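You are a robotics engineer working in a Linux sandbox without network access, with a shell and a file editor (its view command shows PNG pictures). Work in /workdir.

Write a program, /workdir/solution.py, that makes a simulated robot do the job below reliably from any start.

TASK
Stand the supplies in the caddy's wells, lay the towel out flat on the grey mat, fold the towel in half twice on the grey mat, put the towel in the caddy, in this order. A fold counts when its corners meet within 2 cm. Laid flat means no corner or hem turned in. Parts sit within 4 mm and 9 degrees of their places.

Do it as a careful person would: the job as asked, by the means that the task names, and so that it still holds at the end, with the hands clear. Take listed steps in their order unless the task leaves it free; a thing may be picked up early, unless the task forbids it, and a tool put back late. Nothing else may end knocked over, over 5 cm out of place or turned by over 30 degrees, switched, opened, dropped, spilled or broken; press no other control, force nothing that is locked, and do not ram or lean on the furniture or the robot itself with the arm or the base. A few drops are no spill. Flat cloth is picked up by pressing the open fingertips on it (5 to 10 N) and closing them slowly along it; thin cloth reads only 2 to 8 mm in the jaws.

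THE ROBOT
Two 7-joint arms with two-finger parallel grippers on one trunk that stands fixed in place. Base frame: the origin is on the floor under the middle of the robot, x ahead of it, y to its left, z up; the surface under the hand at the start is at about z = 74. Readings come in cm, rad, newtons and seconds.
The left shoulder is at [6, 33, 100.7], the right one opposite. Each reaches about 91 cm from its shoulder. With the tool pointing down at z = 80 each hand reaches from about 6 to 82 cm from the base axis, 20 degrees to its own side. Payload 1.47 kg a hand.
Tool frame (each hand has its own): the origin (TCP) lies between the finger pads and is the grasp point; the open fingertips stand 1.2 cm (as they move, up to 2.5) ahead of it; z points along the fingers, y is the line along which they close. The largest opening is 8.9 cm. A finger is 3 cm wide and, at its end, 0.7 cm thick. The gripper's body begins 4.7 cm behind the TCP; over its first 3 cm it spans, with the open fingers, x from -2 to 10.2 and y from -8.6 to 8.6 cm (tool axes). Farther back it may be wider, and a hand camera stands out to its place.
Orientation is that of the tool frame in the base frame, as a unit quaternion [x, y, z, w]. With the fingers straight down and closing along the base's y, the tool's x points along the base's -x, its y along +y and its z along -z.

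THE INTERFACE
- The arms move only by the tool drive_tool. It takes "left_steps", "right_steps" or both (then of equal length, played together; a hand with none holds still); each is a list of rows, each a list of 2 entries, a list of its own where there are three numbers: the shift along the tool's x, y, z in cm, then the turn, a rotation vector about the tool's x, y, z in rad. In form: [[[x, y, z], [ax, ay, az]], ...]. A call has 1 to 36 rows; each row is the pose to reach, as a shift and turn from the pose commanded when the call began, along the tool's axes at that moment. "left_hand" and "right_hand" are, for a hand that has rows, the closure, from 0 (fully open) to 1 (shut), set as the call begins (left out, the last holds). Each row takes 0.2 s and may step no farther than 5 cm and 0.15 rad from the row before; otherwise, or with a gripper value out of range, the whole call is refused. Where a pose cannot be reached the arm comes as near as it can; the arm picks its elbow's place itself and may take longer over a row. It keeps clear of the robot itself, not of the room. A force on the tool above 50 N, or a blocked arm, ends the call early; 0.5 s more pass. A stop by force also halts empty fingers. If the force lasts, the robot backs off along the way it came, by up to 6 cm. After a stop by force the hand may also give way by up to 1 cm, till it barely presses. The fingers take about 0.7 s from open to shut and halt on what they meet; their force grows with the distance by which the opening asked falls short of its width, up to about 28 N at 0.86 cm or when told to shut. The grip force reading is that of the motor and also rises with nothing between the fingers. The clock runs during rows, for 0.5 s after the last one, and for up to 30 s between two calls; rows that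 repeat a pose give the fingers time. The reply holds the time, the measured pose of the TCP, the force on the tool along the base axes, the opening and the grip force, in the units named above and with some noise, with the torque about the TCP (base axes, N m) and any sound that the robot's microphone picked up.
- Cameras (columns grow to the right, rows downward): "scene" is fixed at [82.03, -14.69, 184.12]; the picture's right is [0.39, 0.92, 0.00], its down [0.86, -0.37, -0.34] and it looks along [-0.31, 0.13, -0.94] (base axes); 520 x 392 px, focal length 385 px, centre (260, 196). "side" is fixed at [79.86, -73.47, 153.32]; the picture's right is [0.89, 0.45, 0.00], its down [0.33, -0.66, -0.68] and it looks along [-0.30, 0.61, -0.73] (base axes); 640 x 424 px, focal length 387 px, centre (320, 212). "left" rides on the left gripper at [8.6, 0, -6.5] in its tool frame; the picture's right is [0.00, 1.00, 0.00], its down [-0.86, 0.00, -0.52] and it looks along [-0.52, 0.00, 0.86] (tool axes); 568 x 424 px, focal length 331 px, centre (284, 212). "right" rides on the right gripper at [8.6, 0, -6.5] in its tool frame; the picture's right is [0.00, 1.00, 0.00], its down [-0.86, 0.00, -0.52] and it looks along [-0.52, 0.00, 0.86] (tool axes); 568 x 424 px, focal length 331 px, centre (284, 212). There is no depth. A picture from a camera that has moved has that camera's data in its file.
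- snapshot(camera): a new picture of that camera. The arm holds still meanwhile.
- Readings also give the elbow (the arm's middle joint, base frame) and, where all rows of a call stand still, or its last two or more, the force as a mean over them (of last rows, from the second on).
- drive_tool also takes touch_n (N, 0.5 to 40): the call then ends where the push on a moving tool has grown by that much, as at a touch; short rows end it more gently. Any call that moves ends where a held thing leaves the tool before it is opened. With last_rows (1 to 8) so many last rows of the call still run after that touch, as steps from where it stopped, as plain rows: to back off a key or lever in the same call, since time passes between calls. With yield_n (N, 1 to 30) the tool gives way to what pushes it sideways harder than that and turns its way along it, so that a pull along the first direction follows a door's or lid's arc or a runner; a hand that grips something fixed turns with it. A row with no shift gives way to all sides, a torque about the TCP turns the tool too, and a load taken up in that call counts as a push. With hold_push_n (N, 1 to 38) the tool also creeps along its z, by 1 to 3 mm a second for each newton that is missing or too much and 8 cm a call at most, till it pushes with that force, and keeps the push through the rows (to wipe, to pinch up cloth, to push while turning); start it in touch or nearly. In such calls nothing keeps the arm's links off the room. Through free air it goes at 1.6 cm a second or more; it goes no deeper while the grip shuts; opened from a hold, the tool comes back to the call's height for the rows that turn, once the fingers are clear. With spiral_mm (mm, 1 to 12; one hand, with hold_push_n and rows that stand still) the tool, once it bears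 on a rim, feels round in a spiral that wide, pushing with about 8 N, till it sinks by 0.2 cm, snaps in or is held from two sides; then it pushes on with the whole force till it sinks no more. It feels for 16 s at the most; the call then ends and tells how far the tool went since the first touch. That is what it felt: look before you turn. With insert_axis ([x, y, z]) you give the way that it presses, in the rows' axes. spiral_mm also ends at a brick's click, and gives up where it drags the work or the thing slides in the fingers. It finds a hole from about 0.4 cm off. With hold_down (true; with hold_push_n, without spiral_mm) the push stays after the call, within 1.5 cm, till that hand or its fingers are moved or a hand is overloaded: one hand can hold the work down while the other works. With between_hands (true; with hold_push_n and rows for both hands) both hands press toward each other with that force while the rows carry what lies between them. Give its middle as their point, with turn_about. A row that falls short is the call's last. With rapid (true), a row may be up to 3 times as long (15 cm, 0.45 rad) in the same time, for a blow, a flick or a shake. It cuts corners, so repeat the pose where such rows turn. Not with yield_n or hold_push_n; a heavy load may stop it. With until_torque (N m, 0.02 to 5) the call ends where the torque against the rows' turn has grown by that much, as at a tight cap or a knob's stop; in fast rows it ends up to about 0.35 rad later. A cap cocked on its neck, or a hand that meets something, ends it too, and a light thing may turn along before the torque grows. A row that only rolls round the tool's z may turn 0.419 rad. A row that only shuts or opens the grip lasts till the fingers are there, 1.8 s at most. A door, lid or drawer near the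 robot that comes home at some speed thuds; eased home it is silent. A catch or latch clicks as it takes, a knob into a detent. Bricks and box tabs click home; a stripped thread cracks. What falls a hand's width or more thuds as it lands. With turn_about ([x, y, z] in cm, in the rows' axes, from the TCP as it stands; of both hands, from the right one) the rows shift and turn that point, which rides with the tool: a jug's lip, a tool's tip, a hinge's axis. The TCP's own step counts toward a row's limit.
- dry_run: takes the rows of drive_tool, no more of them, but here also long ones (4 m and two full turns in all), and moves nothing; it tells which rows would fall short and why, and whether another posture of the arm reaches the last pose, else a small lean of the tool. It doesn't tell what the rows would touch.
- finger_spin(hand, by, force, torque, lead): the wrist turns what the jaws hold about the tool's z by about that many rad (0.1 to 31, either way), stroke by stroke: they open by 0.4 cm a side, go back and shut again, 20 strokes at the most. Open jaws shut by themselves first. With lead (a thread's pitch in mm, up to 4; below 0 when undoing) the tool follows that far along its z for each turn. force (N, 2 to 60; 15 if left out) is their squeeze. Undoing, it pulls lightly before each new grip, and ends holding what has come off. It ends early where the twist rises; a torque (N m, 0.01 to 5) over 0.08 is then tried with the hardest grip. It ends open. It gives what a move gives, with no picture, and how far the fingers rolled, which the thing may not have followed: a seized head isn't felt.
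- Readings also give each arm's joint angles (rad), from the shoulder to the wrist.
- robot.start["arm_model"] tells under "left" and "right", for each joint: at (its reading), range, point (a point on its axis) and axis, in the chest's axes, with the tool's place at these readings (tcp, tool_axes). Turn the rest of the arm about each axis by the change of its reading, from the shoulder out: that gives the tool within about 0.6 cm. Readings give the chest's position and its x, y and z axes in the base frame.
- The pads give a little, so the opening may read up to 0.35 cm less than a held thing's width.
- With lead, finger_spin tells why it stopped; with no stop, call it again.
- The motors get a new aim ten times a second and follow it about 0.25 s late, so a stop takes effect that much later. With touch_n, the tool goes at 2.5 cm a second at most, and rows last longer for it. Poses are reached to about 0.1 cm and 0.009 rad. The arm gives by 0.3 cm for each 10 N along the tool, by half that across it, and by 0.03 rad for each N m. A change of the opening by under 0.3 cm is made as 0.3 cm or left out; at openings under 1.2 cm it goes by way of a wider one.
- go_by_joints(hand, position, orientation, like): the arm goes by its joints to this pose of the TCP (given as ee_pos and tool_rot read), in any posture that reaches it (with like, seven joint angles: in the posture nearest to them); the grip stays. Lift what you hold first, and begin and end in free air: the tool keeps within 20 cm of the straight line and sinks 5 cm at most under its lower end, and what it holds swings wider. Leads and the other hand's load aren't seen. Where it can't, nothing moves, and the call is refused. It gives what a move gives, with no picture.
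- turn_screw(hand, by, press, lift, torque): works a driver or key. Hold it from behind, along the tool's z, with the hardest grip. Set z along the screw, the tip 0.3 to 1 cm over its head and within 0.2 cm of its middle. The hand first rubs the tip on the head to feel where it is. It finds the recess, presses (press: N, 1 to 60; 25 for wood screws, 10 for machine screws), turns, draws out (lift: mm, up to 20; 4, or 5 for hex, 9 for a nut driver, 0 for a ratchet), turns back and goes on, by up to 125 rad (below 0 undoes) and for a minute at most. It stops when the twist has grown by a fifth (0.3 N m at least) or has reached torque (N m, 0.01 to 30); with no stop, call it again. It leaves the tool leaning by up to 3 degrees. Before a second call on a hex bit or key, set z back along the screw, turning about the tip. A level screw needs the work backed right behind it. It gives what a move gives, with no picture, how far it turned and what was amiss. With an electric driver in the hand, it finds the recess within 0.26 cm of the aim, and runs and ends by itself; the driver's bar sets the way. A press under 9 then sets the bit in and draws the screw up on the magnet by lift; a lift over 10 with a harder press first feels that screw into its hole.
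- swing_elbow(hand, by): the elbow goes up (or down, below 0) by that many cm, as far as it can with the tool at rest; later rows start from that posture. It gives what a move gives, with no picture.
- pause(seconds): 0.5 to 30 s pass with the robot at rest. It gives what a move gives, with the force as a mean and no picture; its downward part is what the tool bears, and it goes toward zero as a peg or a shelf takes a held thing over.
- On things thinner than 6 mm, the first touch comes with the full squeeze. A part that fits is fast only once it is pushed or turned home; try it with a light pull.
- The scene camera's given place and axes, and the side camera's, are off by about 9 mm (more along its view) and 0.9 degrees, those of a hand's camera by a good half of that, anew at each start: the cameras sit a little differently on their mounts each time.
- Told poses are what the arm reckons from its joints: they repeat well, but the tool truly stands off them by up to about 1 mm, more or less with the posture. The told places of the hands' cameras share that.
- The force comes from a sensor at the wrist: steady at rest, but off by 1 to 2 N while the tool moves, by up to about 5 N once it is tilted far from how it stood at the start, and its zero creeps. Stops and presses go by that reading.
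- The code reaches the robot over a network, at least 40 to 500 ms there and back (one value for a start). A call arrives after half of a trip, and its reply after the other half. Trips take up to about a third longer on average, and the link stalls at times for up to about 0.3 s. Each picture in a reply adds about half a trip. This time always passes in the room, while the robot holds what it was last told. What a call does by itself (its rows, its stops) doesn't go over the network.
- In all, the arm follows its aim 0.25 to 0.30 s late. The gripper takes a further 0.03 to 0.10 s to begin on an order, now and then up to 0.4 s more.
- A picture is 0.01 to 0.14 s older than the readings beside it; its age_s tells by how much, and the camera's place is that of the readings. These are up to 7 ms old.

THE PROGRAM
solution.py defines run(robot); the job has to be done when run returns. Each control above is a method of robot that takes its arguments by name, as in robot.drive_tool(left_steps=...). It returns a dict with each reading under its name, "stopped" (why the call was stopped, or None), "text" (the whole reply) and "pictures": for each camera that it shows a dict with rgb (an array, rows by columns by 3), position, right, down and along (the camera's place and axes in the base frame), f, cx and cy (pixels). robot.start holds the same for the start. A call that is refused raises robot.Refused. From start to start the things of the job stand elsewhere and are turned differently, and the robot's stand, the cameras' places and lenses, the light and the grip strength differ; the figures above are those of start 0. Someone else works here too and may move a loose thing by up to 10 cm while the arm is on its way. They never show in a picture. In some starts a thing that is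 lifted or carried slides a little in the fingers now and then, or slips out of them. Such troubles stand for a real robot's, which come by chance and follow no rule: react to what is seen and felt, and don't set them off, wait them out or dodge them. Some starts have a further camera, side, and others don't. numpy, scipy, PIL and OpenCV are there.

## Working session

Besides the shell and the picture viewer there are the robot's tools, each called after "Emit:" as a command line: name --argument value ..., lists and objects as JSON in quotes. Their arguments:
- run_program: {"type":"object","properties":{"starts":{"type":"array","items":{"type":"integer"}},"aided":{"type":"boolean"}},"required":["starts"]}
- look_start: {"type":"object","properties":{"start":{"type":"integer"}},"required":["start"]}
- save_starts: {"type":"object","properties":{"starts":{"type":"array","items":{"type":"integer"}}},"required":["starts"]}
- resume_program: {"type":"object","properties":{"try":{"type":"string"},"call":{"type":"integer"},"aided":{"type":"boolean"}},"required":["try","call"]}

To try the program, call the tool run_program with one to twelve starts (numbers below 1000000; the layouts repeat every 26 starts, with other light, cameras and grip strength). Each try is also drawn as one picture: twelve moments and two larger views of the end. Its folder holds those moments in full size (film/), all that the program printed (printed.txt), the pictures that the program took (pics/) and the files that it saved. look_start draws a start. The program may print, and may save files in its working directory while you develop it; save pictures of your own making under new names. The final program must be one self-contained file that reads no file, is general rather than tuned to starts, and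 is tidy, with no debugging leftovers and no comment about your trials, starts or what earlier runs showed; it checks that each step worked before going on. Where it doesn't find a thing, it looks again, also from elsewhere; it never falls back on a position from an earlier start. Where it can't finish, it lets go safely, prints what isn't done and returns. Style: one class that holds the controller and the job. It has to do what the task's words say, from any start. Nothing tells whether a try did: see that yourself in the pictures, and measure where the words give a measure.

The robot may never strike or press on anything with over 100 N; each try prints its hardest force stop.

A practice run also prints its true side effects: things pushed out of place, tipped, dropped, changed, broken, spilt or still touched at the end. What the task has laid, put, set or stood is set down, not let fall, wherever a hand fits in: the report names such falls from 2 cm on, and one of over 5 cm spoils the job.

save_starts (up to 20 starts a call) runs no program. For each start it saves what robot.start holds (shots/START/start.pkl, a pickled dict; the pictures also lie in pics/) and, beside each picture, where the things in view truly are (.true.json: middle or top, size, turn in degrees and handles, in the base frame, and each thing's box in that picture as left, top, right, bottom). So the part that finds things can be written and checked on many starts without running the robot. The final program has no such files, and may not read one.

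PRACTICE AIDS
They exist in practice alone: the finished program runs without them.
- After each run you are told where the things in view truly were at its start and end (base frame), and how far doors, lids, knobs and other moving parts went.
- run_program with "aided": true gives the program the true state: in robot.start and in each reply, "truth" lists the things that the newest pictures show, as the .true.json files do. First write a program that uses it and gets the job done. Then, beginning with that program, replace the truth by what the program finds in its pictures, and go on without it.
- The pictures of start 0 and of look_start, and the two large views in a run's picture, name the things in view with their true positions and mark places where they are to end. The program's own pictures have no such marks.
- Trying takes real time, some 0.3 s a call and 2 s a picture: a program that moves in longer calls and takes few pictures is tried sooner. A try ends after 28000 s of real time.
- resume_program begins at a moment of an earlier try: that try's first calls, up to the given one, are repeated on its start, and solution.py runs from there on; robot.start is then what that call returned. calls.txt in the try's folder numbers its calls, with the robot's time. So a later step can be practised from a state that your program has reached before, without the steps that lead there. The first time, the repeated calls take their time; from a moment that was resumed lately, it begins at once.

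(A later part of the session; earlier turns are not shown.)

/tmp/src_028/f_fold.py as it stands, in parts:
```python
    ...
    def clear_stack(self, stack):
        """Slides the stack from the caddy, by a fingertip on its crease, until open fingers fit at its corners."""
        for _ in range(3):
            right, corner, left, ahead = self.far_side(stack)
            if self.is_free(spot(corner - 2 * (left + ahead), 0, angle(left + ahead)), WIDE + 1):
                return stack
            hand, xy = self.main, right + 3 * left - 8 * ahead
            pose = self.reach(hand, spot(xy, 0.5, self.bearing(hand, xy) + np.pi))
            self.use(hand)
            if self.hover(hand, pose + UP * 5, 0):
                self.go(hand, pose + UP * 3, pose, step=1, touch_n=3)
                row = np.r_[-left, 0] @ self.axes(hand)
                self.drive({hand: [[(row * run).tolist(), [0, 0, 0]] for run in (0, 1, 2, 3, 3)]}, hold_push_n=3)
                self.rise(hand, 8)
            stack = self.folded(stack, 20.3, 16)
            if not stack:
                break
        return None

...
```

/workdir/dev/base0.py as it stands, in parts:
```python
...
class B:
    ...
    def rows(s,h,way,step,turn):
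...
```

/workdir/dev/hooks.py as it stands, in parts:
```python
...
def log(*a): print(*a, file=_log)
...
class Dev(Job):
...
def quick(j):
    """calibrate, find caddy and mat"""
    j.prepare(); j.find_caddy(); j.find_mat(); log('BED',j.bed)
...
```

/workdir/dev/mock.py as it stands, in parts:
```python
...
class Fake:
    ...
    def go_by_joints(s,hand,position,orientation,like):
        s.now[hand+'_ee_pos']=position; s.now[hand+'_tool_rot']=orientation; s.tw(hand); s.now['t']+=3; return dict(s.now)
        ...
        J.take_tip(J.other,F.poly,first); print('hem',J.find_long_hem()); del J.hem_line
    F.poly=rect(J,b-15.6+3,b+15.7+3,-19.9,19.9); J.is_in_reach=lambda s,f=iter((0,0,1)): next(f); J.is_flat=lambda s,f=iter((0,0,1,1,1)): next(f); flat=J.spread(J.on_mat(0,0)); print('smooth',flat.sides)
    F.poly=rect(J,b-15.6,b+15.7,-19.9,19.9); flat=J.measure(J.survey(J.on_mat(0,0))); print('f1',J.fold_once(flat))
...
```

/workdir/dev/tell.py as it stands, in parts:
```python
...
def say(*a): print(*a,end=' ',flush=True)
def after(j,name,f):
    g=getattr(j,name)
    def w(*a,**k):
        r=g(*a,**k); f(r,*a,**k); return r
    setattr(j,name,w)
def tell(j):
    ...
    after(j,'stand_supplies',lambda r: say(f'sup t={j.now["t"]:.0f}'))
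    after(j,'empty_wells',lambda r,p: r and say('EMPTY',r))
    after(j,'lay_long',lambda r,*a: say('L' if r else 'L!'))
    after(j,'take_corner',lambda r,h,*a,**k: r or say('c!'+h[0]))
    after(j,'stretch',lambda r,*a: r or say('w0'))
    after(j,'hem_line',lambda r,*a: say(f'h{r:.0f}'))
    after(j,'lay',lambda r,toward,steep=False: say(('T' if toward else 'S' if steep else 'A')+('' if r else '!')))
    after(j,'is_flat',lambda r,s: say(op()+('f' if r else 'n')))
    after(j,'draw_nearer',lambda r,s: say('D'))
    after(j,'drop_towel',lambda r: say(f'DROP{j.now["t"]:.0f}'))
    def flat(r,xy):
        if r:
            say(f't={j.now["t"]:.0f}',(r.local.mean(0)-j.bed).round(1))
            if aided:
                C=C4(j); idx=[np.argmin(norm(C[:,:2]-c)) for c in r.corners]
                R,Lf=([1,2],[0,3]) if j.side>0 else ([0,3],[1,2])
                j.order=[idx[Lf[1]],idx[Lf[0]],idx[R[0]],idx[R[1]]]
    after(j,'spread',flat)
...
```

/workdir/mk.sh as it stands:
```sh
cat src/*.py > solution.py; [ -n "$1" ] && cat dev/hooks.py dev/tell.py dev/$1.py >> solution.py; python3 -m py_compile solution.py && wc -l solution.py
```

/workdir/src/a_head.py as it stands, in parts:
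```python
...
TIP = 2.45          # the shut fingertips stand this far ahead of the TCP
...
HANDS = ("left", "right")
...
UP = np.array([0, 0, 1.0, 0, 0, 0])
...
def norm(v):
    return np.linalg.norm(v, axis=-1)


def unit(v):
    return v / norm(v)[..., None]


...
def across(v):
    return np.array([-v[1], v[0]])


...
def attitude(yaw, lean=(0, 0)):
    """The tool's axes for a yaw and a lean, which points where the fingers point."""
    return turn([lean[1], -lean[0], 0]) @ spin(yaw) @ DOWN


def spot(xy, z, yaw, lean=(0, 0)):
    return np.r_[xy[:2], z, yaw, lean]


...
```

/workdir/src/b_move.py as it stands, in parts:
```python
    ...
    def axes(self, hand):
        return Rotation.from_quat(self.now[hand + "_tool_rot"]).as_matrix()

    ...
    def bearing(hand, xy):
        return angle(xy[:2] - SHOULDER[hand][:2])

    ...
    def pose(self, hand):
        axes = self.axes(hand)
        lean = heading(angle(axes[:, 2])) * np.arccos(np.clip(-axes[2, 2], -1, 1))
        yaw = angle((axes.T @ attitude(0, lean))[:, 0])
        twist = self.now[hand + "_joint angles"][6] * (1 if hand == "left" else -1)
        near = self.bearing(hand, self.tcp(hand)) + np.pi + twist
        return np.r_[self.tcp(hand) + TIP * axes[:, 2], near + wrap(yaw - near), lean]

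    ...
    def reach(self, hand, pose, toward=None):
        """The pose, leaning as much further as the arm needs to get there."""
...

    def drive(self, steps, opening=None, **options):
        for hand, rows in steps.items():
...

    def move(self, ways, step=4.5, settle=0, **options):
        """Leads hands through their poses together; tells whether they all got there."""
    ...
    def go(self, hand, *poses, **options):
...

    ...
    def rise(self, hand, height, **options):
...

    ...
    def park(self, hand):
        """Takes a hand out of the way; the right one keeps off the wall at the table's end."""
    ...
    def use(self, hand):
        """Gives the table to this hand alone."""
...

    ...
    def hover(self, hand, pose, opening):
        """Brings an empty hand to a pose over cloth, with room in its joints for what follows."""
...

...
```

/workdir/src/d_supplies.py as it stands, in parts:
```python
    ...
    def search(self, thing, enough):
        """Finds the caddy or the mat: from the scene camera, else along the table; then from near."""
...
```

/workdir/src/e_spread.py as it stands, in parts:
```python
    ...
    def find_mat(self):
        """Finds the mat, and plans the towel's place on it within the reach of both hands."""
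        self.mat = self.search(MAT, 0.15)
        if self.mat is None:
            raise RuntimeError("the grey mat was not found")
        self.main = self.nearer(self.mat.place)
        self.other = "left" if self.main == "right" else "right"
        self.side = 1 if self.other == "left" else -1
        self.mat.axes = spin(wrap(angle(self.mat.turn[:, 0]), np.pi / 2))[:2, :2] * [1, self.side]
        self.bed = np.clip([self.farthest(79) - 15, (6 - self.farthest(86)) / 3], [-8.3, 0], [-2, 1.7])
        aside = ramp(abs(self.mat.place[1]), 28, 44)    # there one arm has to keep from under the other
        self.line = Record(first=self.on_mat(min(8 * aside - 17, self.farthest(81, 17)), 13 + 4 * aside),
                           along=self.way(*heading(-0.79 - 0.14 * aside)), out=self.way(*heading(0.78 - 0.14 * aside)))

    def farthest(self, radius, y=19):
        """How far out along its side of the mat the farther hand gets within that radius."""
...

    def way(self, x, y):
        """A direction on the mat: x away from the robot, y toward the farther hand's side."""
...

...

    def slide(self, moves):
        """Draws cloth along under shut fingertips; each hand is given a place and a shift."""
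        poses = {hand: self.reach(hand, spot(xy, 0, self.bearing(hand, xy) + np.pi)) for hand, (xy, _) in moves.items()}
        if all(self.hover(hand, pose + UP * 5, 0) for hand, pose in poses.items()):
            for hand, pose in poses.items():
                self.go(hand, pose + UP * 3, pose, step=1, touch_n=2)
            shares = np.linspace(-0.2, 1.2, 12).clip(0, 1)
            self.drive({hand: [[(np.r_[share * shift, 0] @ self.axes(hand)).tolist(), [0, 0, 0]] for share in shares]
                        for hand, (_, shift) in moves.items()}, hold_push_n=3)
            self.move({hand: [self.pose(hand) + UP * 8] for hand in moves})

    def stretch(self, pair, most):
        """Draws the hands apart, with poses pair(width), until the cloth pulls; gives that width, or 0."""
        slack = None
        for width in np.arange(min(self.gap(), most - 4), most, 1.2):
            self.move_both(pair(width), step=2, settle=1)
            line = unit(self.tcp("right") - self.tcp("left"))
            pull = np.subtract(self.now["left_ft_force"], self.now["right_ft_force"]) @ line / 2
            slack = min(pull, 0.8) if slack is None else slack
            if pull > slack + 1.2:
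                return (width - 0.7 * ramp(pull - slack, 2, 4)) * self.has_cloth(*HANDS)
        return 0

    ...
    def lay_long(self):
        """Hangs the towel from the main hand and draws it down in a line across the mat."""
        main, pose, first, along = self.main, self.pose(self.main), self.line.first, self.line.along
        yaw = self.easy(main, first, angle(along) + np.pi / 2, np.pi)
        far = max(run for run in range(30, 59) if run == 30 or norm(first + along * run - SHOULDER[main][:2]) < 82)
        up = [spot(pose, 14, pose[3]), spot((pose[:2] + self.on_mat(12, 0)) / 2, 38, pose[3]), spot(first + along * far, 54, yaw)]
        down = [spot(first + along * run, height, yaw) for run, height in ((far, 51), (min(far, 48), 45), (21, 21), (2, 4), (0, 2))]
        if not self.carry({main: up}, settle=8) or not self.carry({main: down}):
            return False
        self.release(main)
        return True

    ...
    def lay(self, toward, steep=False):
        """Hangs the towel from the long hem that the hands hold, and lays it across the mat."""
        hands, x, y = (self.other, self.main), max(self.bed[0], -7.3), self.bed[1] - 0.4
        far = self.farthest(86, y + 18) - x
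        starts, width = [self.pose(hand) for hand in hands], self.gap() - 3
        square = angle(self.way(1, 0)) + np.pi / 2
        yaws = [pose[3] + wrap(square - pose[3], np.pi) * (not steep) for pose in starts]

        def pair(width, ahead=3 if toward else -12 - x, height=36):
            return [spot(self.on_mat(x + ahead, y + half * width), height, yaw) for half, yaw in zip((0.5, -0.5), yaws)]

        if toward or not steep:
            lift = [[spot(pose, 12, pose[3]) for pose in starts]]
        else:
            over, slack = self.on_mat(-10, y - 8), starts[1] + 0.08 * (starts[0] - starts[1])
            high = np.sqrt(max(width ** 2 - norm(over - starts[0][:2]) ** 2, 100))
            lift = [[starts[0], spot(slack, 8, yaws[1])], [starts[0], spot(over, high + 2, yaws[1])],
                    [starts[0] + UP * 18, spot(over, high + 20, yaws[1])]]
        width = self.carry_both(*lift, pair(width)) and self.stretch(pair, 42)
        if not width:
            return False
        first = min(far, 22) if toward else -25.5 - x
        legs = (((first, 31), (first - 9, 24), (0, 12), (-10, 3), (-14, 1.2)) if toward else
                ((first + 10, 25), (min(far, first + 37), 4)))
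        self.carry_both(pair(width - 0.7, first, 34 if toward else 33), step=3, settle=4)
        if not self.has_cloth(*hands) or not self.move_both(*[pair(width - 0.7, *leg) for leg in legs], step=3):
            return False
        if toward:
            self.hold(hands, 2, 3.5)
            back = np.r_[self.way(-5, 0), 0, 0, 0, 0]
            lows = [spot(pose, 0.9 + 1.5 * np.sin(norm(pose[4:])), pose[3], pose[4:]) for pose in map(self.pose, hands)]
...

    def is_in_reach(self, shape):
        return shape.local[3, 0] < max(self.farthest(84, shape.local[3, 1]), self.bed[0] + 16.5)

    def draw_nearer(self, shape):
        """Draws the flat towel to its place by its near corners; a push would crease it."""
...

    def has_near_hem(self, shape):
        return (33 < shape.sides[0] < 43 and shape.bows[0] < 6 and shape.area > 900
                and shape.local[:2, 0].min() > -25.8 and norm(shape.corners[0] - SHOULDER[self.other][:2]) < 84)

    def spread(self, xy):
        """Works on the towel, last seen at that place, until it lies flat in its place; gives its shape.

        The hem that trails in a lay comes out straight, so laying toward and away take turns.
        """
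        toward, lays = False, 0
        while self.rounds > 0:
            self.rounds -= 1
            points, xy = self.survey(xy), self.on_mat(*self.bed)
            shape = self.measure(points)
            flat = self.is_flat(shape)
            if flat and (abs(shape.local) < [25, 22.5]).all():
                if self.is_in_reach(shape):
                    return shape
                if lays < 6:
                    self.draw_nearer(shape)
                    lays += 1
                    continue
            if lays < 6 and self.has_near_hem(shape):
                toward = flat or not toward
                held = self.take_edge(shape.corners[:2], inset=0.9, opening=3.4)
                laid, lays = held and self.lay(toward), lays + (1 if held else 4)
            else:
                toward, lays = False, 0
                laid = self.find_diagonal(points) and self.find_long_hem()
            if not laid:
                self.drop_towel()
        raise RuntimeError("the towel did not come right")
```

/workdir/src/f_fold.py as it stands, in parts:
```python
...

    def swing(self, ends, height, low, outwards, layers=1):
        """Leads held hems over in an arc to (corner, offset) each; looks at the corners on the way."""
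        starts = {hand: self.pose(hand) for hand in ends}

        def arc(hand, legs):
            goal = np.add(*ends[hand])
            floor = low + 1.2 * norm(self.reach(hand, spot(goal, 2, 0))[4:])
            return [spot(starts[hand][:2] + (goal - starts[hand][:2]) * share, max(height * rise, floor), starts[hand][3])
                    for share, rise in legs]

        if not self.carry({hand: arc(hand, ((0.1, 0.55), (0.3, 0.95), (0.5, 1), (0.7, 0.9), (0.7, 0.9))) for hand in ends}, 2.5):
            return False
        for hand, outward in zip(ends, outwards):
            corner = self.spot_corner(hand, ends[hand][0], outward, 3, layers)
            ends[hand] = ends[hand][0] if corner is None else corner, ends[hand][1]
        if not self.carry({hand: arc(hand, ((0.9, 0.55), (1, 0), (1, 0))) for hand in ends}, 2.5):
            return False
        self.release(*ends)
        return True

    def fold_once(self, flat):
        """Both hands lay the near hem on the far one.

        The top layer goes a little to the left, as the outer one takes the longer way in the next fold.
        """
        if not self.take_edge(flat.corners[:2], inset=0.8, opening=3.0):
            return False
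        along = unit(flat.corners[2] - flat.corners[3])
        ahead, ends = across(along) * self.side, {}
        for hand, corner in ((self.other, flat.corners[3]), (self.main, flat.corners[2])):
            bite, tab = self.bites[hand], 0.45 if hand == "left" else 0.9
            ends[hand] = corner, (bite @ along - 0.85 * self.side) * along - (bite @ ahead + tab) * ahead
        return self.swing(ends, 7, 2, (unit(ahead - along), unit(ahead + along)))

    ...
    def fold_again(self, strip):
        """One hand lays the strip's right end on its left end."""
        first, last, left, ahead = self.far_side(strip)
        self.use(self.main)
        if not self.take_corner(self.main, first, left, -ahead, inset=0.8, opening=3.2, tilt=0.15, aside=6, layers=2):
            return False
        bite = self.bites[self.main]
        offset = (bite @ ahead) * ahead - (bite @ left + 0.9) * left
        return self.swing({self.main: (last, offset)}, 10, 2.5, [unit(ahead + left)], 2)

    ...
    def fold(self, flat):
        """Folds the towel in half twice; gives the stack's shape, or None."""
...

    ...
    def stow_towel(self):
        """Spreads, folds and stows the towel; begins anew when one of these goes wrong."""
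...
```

```bash
cd /workdir && cat > dev/run_reach2.py <<'E'
import re
def dry(j,hand,poses,more):
    tcp,back=j.tcp(hand),j.axes(hand).T; rows=[]
    for p in poses:
        p=j.reach(hand,p); p[4:]+=more*unit(p[4:])*min(1,norm(p[4:])); ax=attitude(p[3],p[4:])
        rows.append([(back@(p[:3]-TIP*ax[:,2]-tcp)).tolist(),Rotation.from_matrix(back@ax).as_rotvec().tolist()])
    r=j.robot.dry_run(**{hand+'_steps':rows}); log(r['text']); return r['text']
def run(robot):
    j=Dev(robot); j.park('right'); j.park('left')
    for yaw in (1.57,2.6):
        p=j.reach('left',spot(np.array([45,-39.5]),25,yaw))
        print(j.go_by_joints('left',p),np.round(j.now['left_joint angles'],1))
        for more in (0,0.15,0.3):
            o=[]
            for z in (34,31,24,12,8,4,2.5):
                xs=np.arange(46,68,1.0)
                t=dry(j,'left',[spot(np.array([x,-39.5]),z,yaw) for x in xs],more)
                m=re.search(r'row (\d+): ([^;]*);',t)
                o.append('all' if not m else f'z{z}:{xs[int(m.group(1))-2]:.0f}')
            print(yaw,more,o)
    p=j.reach('left',spot(np.array([45,-39.5]),25,1.57)); j.go_by_joints('left',p)
    for z in (31,8):
        j.go('left',spot(np.array([50,-39.5]),z,1.57)); ok=j.go('left',spot(np.array([66,-39.5]),z,1.57),step=2.5); print(ok,j.pose('left'),np.round(j.now['left_joint angles'],1),re.findall(r'\(row[^)]*\)',j.now['text']))
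E
sh mk.sh run_reach2
```

```text
1507 solution.py
```

Emit:
run_program --starts '[25]' --aided true

```text
start 25: the program ran to its end; ended at 26 s after 52 calls; force stops 0; side effects: none; picture: runs/031_start25/film.png
truly, at the start (base frame, cm): receiver battery middle [48.6, 0.6, 76.8], turned 14.0 degrees; shaft oiler middle [37.5, 3.7, 78.1], turned -2.0 degrees; spares case middle [66.7, -1.1, 76.3], turned 2.0 degrees; grease pot middle [79.6, -7.2, 76.3], turned -75.0 degrees; cell tester middle [33.1, -1.5, 77.2], turned -175.0 degrees; towel middle [73.2, -25.7, 76.4], its own corners [[74.4, -18.1, 74.3], [66.1, -25.5, 74.4], [66.8, -38.0, 74.5], [79.1, -17.0, 76.7]], 23% lying open; grey mat top [54.0, -59.2, 74.0], turned 90.0 degrees; caddy top [44.5, -24.6, 74.4], turned 90.0 degrees; propeller nozzle middle [41.5, 49.0, 75.8], turned -90.0 degrees; spinner nut middle [38.5, 36.0, 75.2], turned -90.0 degrees; knurled nut middle [38.5, 30.0, 74.9], turned -90.0 degrees; pond caddy middle [44.5, -21.2, 75.5], turned -90.0 degrees; chipped propeller middle [38.5, 23.0, 75.3], turned -90.0 degrees
truly, at the end (base frame, cm): receiver battery middle [48.6, 0.6, 76.8], turned 14.0 degrees; shaft oiler middle [37.5, 3.7, 78.1], turned -2.0 degrees; spares case middle [66.7, -1.1, 76.3], turned 2.0 degrees; grease pot middle [79.6, -7.2, 76.3], turned -75.0 degrees; cell tester middle [33.1, -1.5, 77.2], turned -175.0 degrees; towel middle [73.2, -25.7, 76.4], its own corners [[74.4, -18.1, 74.3], [66.1, -25.5, 74.4], [66.8, -38.0, 74.5], [79.1, -17.0, 76.7]], 23% lying open; grey mat top [54.0, -59.2, 74.0], turned 90.0 degrees; caddy top [44.5, -24.6, 74.4], turned 90.0 degrees; pond caddy middle [44.5, -21.2, 75.5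], turned -90.0 degrees
True [ 1.1  0.8  0.   1.  -0.   0.6 -0.5]
1.57 0 ['z34:64', 'z31:64', 'z24:64', 'z12:62', 'z8:61', 'z4:60', 'z2.5:59']
1.57 0.15 ['z34:63', 'z31:64', 'z24:64', 'z12:62', 'z8:61', 'z4:59', 'z2.5:59']
1.57 0.3 ['z34:62', 'z31:62', 'z24:62', 'z12:60', 'z8:59', 'z4:57', 'z2.5:57']
True [ 1.1  0.8 -0.   1.   0.   0.6  0.5]
2.6 0 ['z34:64', 'z31:64', 'z24:64', 'z12:62', 'z8:61', 'z4:59', 'z2.5:59']
2.6 0.15 ['z34:63', 'z31:64', 'z24:64', 'z12:62', 'z8:61', 'z4:59', 'z2.5:58']
2.6 0.3 ['z34:62', 'z31:62', 'z24:62', 'z12:60', 'z8:59', 'z4:57', 'z2.5:57']
False [ 64.19 -39.42  30.93   1.57   0.8   -1.02] [ 0.9  1.4  0.1  0.4 -0.   0.1 -0.7] ['(row 8: the arm is stretched; short by 1.8 cm and 0.035 rad)']
False [ 61.25 -39.4    7.96   1.57   0.61  -0.84] [ 0.9  1.6  0.1  0.4  0.   0.1 -0.7] ['(row 6: the arm is stretched; short by 2.3 cm and 0.035 rad)']
```

```bash
cd /workdir && cp -r src /tmp/src_030 && python3 - <<'E'
def sub(f,a,b):
    s=open(f).read(); assert s.count(a)==1,(f,a,s.count(a)); open(f,'w').write(s.replace(a,b))
def cut(f,a,b,new=''):
    s=open(f).read(); i,k=s.index(a),s.index(b); assert i<k; open(f,'w').write(s[:i]+new+s[k:])
e,f='src/e_spread.py','src/f_fold.py'
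cut(e,'    def is_in_reach','    def has_near_hem')
cut(e,'    def slide(','    def stretch(')
sub(e,'''                if self.is_in_reach(shape):
                    return shape
                if lays < 6:
                    self.draw_nearer(shape)
                    lays += 1
                    continue
''','''                return shape
''')
sub(e,'np.clip([self.farthest(79) - 15, (6 - self.farthest(86)) / 3], [-8.3, 0], [-2, 1.7])','np.clip([self.farthest(92) - 24, (6 - self.farthest(86)) / 3], [-8.4, 0], [-2, 1.7])')
sub(e,'self.farthest(81, 17)','self.farthest(82.5, 17)')
sub(e,'SHOULDER[main][:2]) < 82)','SHOULDER[main][:2]) < 84)')
sub(e,'''        hands, x, y = (self.other, self.main), max(self.bed[0], -7.3), self.bed[1] - 0.4
        far = self.farthest(86, y + 18) - x
''','''        hands, (x, y) = (self.other, self.main), self.bed - [0, 0.4]
''')
sub(e,'''        first = min(far, 22) if toward else -25.5 - x
''','''        far = self.farthest(92.2 if toward else 89.2, y + width / 2) - x
        first = min(far, 22) if toward else -25.5 - x
''')
sub(f,'''            self.use(self.main)
            self.slide({self.main: (right + 3 * left - 8 * ahead, -3 * left)})
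''','''            hand, xy = self.main, right + 3 * left - 8 * ahead
            pose = self.reach(hand, spot(xy, 0.5, self.bearing(hand, xy) + np.pi))
            self.use(hand)
            if self.hover(hand, pose + UP * 5, 0):
                self.go(hand, pose + UP * 3, pose, step=1, touch_n=3)
                row = np.r_[-left, 0] @ self.axes(hand)
                self.drive({hand: [[(row * run).tolist(), [0, 0, 0]] for run in (0, 1, 2, 3, 3)]}, hold_push_n=3)
                self.rise(hand, 8)
''')
sub(f,'''    def swing(self, ends, height, low, outwards, layers=1):
        """Leads held hems over in an arc to (corner, offset) each; looks at the corners on the way."""
        starts = {hand: self.pose(hand) for hand in ends}
''','''    def swing(self, ends, height, low, outwards, layers=1, back=np.zeros(2)):
        """Leads held hems over in an arc to (corner, offset) each; looks at the corners on the way.

        Of a towel that has been drawn back by lifting, the arc's first half is left out.
        """
        starts = {hand: self.pose(hand) + spot(back, 0, 0) for hand in ends}
        legs = ((0.1, 0.55), (0.3, 0.95), (0.5, 1), (0.7, 0.9), (0.7, 0.9))[2 * int(back.any()):]
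''')
sub(f,'''arc(hand, ((0.1, 0.55), (0.3, 0.95), (0.5, 1), (0.7, 0.9), (0.7, 0.9)))''','arc(hand, legs)')
sub(f,'outward, 3, layers)','outward, 3 + 0.15 * norm(back), layers)')
sub(f,'''        ahead, ends = across(along) * self.side, {}
''','''        ahead, ends, back = across(along) * self.side, {}, np.zeros(2)
        beyond = flat.local[3, 0] - self.farthest(83.5, flat.local[3, 1])
        if beyond > 1.5:
            back = -beyond * ahead
            self.move({hand: [self.pose(hand) + UP * (3 + 1.2 * beyond)] for hand in ends or HANDS}, 2.5)
''')
sub(f,' for hand in ends or HANDS}',' for hand in HANDS}')
sub(f,'ends[hand] = corner, (bite','ends[hand] = corner + back, (bite')
sub(f,'''        return self.swing(ends, 7, 2, (unit(ahead - along), unit(ahead + along)))''','''        return self.swing(ends, 7, 2, (unit(ahead - along), unit(ahead + along)), back=back)''')
sub(f,'''        The top layer goes a little to the left, as the outer one takes the longer way in the next fold.
''','''        The top layer goes a little to the left, as the outer one takes the longer way in the next fold.
        A far hem that is out of reach is first drawn nearer, by lifting the near one.
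''')
sub('dev/tell.py','''    after(j,'draw_nearer',lambda r,s: say('D'))\n''','')
sub('dev/mock.py','J.is_in_reach=lambda s,f=iter((0,0,1)): next(f); ','')
E
grep -n "def folded" -A6 src/f_fold.py; sh mk.sh && python3 dev/mock.py 2>&1 | grep -E "start|f1|f2|Error|Trace|smooth"; cat dev/run_fold.py | head; cat dev/run_spread.py | head -20
```

```text
63:    def folded(self, shape, length, width):
64-        """Looks at the towel where that shape lay; gives its new shape if it has that size, else None."""
65-        shape = self.measure(self.survey(shape.corners.mean(0), 22 + 0.6 * length))
66-        excess = shape.sides - [length, width, length, width]
67-        return shape if -2 < excess.min() and excess.max() < 2.2 and shape.bows.max() < 1.6 else None
68-
69-    def fold(self, flat):
1361 solution.py
start 0 [-2.  0.]
smooth [39.7  31.21 39.55 31.08]
f1 True
f2 True
start 17 [-2.  0.]
smooth [39.52 31.06 39.54 31.06]
f1 True
f2 True
start 20 [-5.25  0.  ]
smooth [39.56 31.18 39.74 31.15]
f1 True
f2 True
start 25 [-8.4  1.7]
smooth [39.61 31.19 39.57 31.16]
f1 True
f2 True
import os
def C4(j): return np.array(j.truth['towel']['own_corners'])-TABLE
def rel(j,order=None):
    C=C4(j); o=np.argsort(C[:,2]) if order is None else order; D=C[o]-np.r_[C[o[0],:2],0]
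    return ' '.join(f'{x:.1f},{y:.1f},{z:.1f}' for x,y,z in D[1:])+f' R{norm(C[:,None,:2]-C[:,:2]).max():.1f}'
def traced(j,out):
    def lay(toward,steep=False):
        ok=Dev.lay(j,toward,steep); out.append(('T' if toward else 'S' if steep else 'A')+('' if ok else '!')); return ok
    def measure(p):
        s=Dev.measure(j,p); out.append(f"{100*j.truth['towel']['lies_open']:.0f}"); return s
def run(robot):
    j=Dev(robot); quick(j); out=[]
    def lay(toward):
        ok=Dev.lay(j,toward); out.append(('T' if toward else 'A')+('' if ok else '!')); return ok
    def stretch(pair,most):
        w=Dev.stretch(j,pair,most); out.append(f'w{w:.0f}')
        if most<45: side_snap(j)
        return w
    def measure(p):
        s=Dev.measure(j,p); out.append(f"{j.truth['towel']['lies_open']}/{s.area/12:.0f}"); return s
    j.lay,j.stretch,j.measure=lay,stretch,measure
    pts=j.survey(j.in_caddy(28,-5))
    for k in range(4):
        sh=j.measure(pts)
        if j.now['t']>380: break
        if j.has_near_hem(sh) and not j.is_flat(sh): ok=j.take_edge(sh.corners[:2]) and j.lay(True)
        else: ok=j.find_diagonal(pts) and j.find_long_hem() and j.lay(False)
        if not ok: out.append('drop'); j.drop_towel()
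        pts=j.survey(j.on_mat(*j.bed))
    else: j.measure(pts)
```

```bash
cd /workdir && python3 - <<'E'
def sub(f,a,b):
    s=open(f).read(); assert s.count(a)==1,(f,a,s.count(a)); open(f,'w').write(s.replace(a,b))
sub('src/f_fold.py','self.farthest(83.5, flat.local[3, 1])','max(self.farthest(83.5, flat.local[3, 1]), -5.5)')
E
cat > dev/run_far.py <<'E'
def run(robot):
    j=Dev(robot); tell(j); j.cap=640
    try:
        quick(j); j.find_mat=lambda: None
        while j.now['t']<450: j.stow_towel()
    except TimeUp: say('TIME')
    except RuntimeError as e: say('ERR',e)
    print({n:j.notes.count(n) for n in set(j.notes)})
E
sh mk.sh run_far
```

```text
1481 solution.py
```

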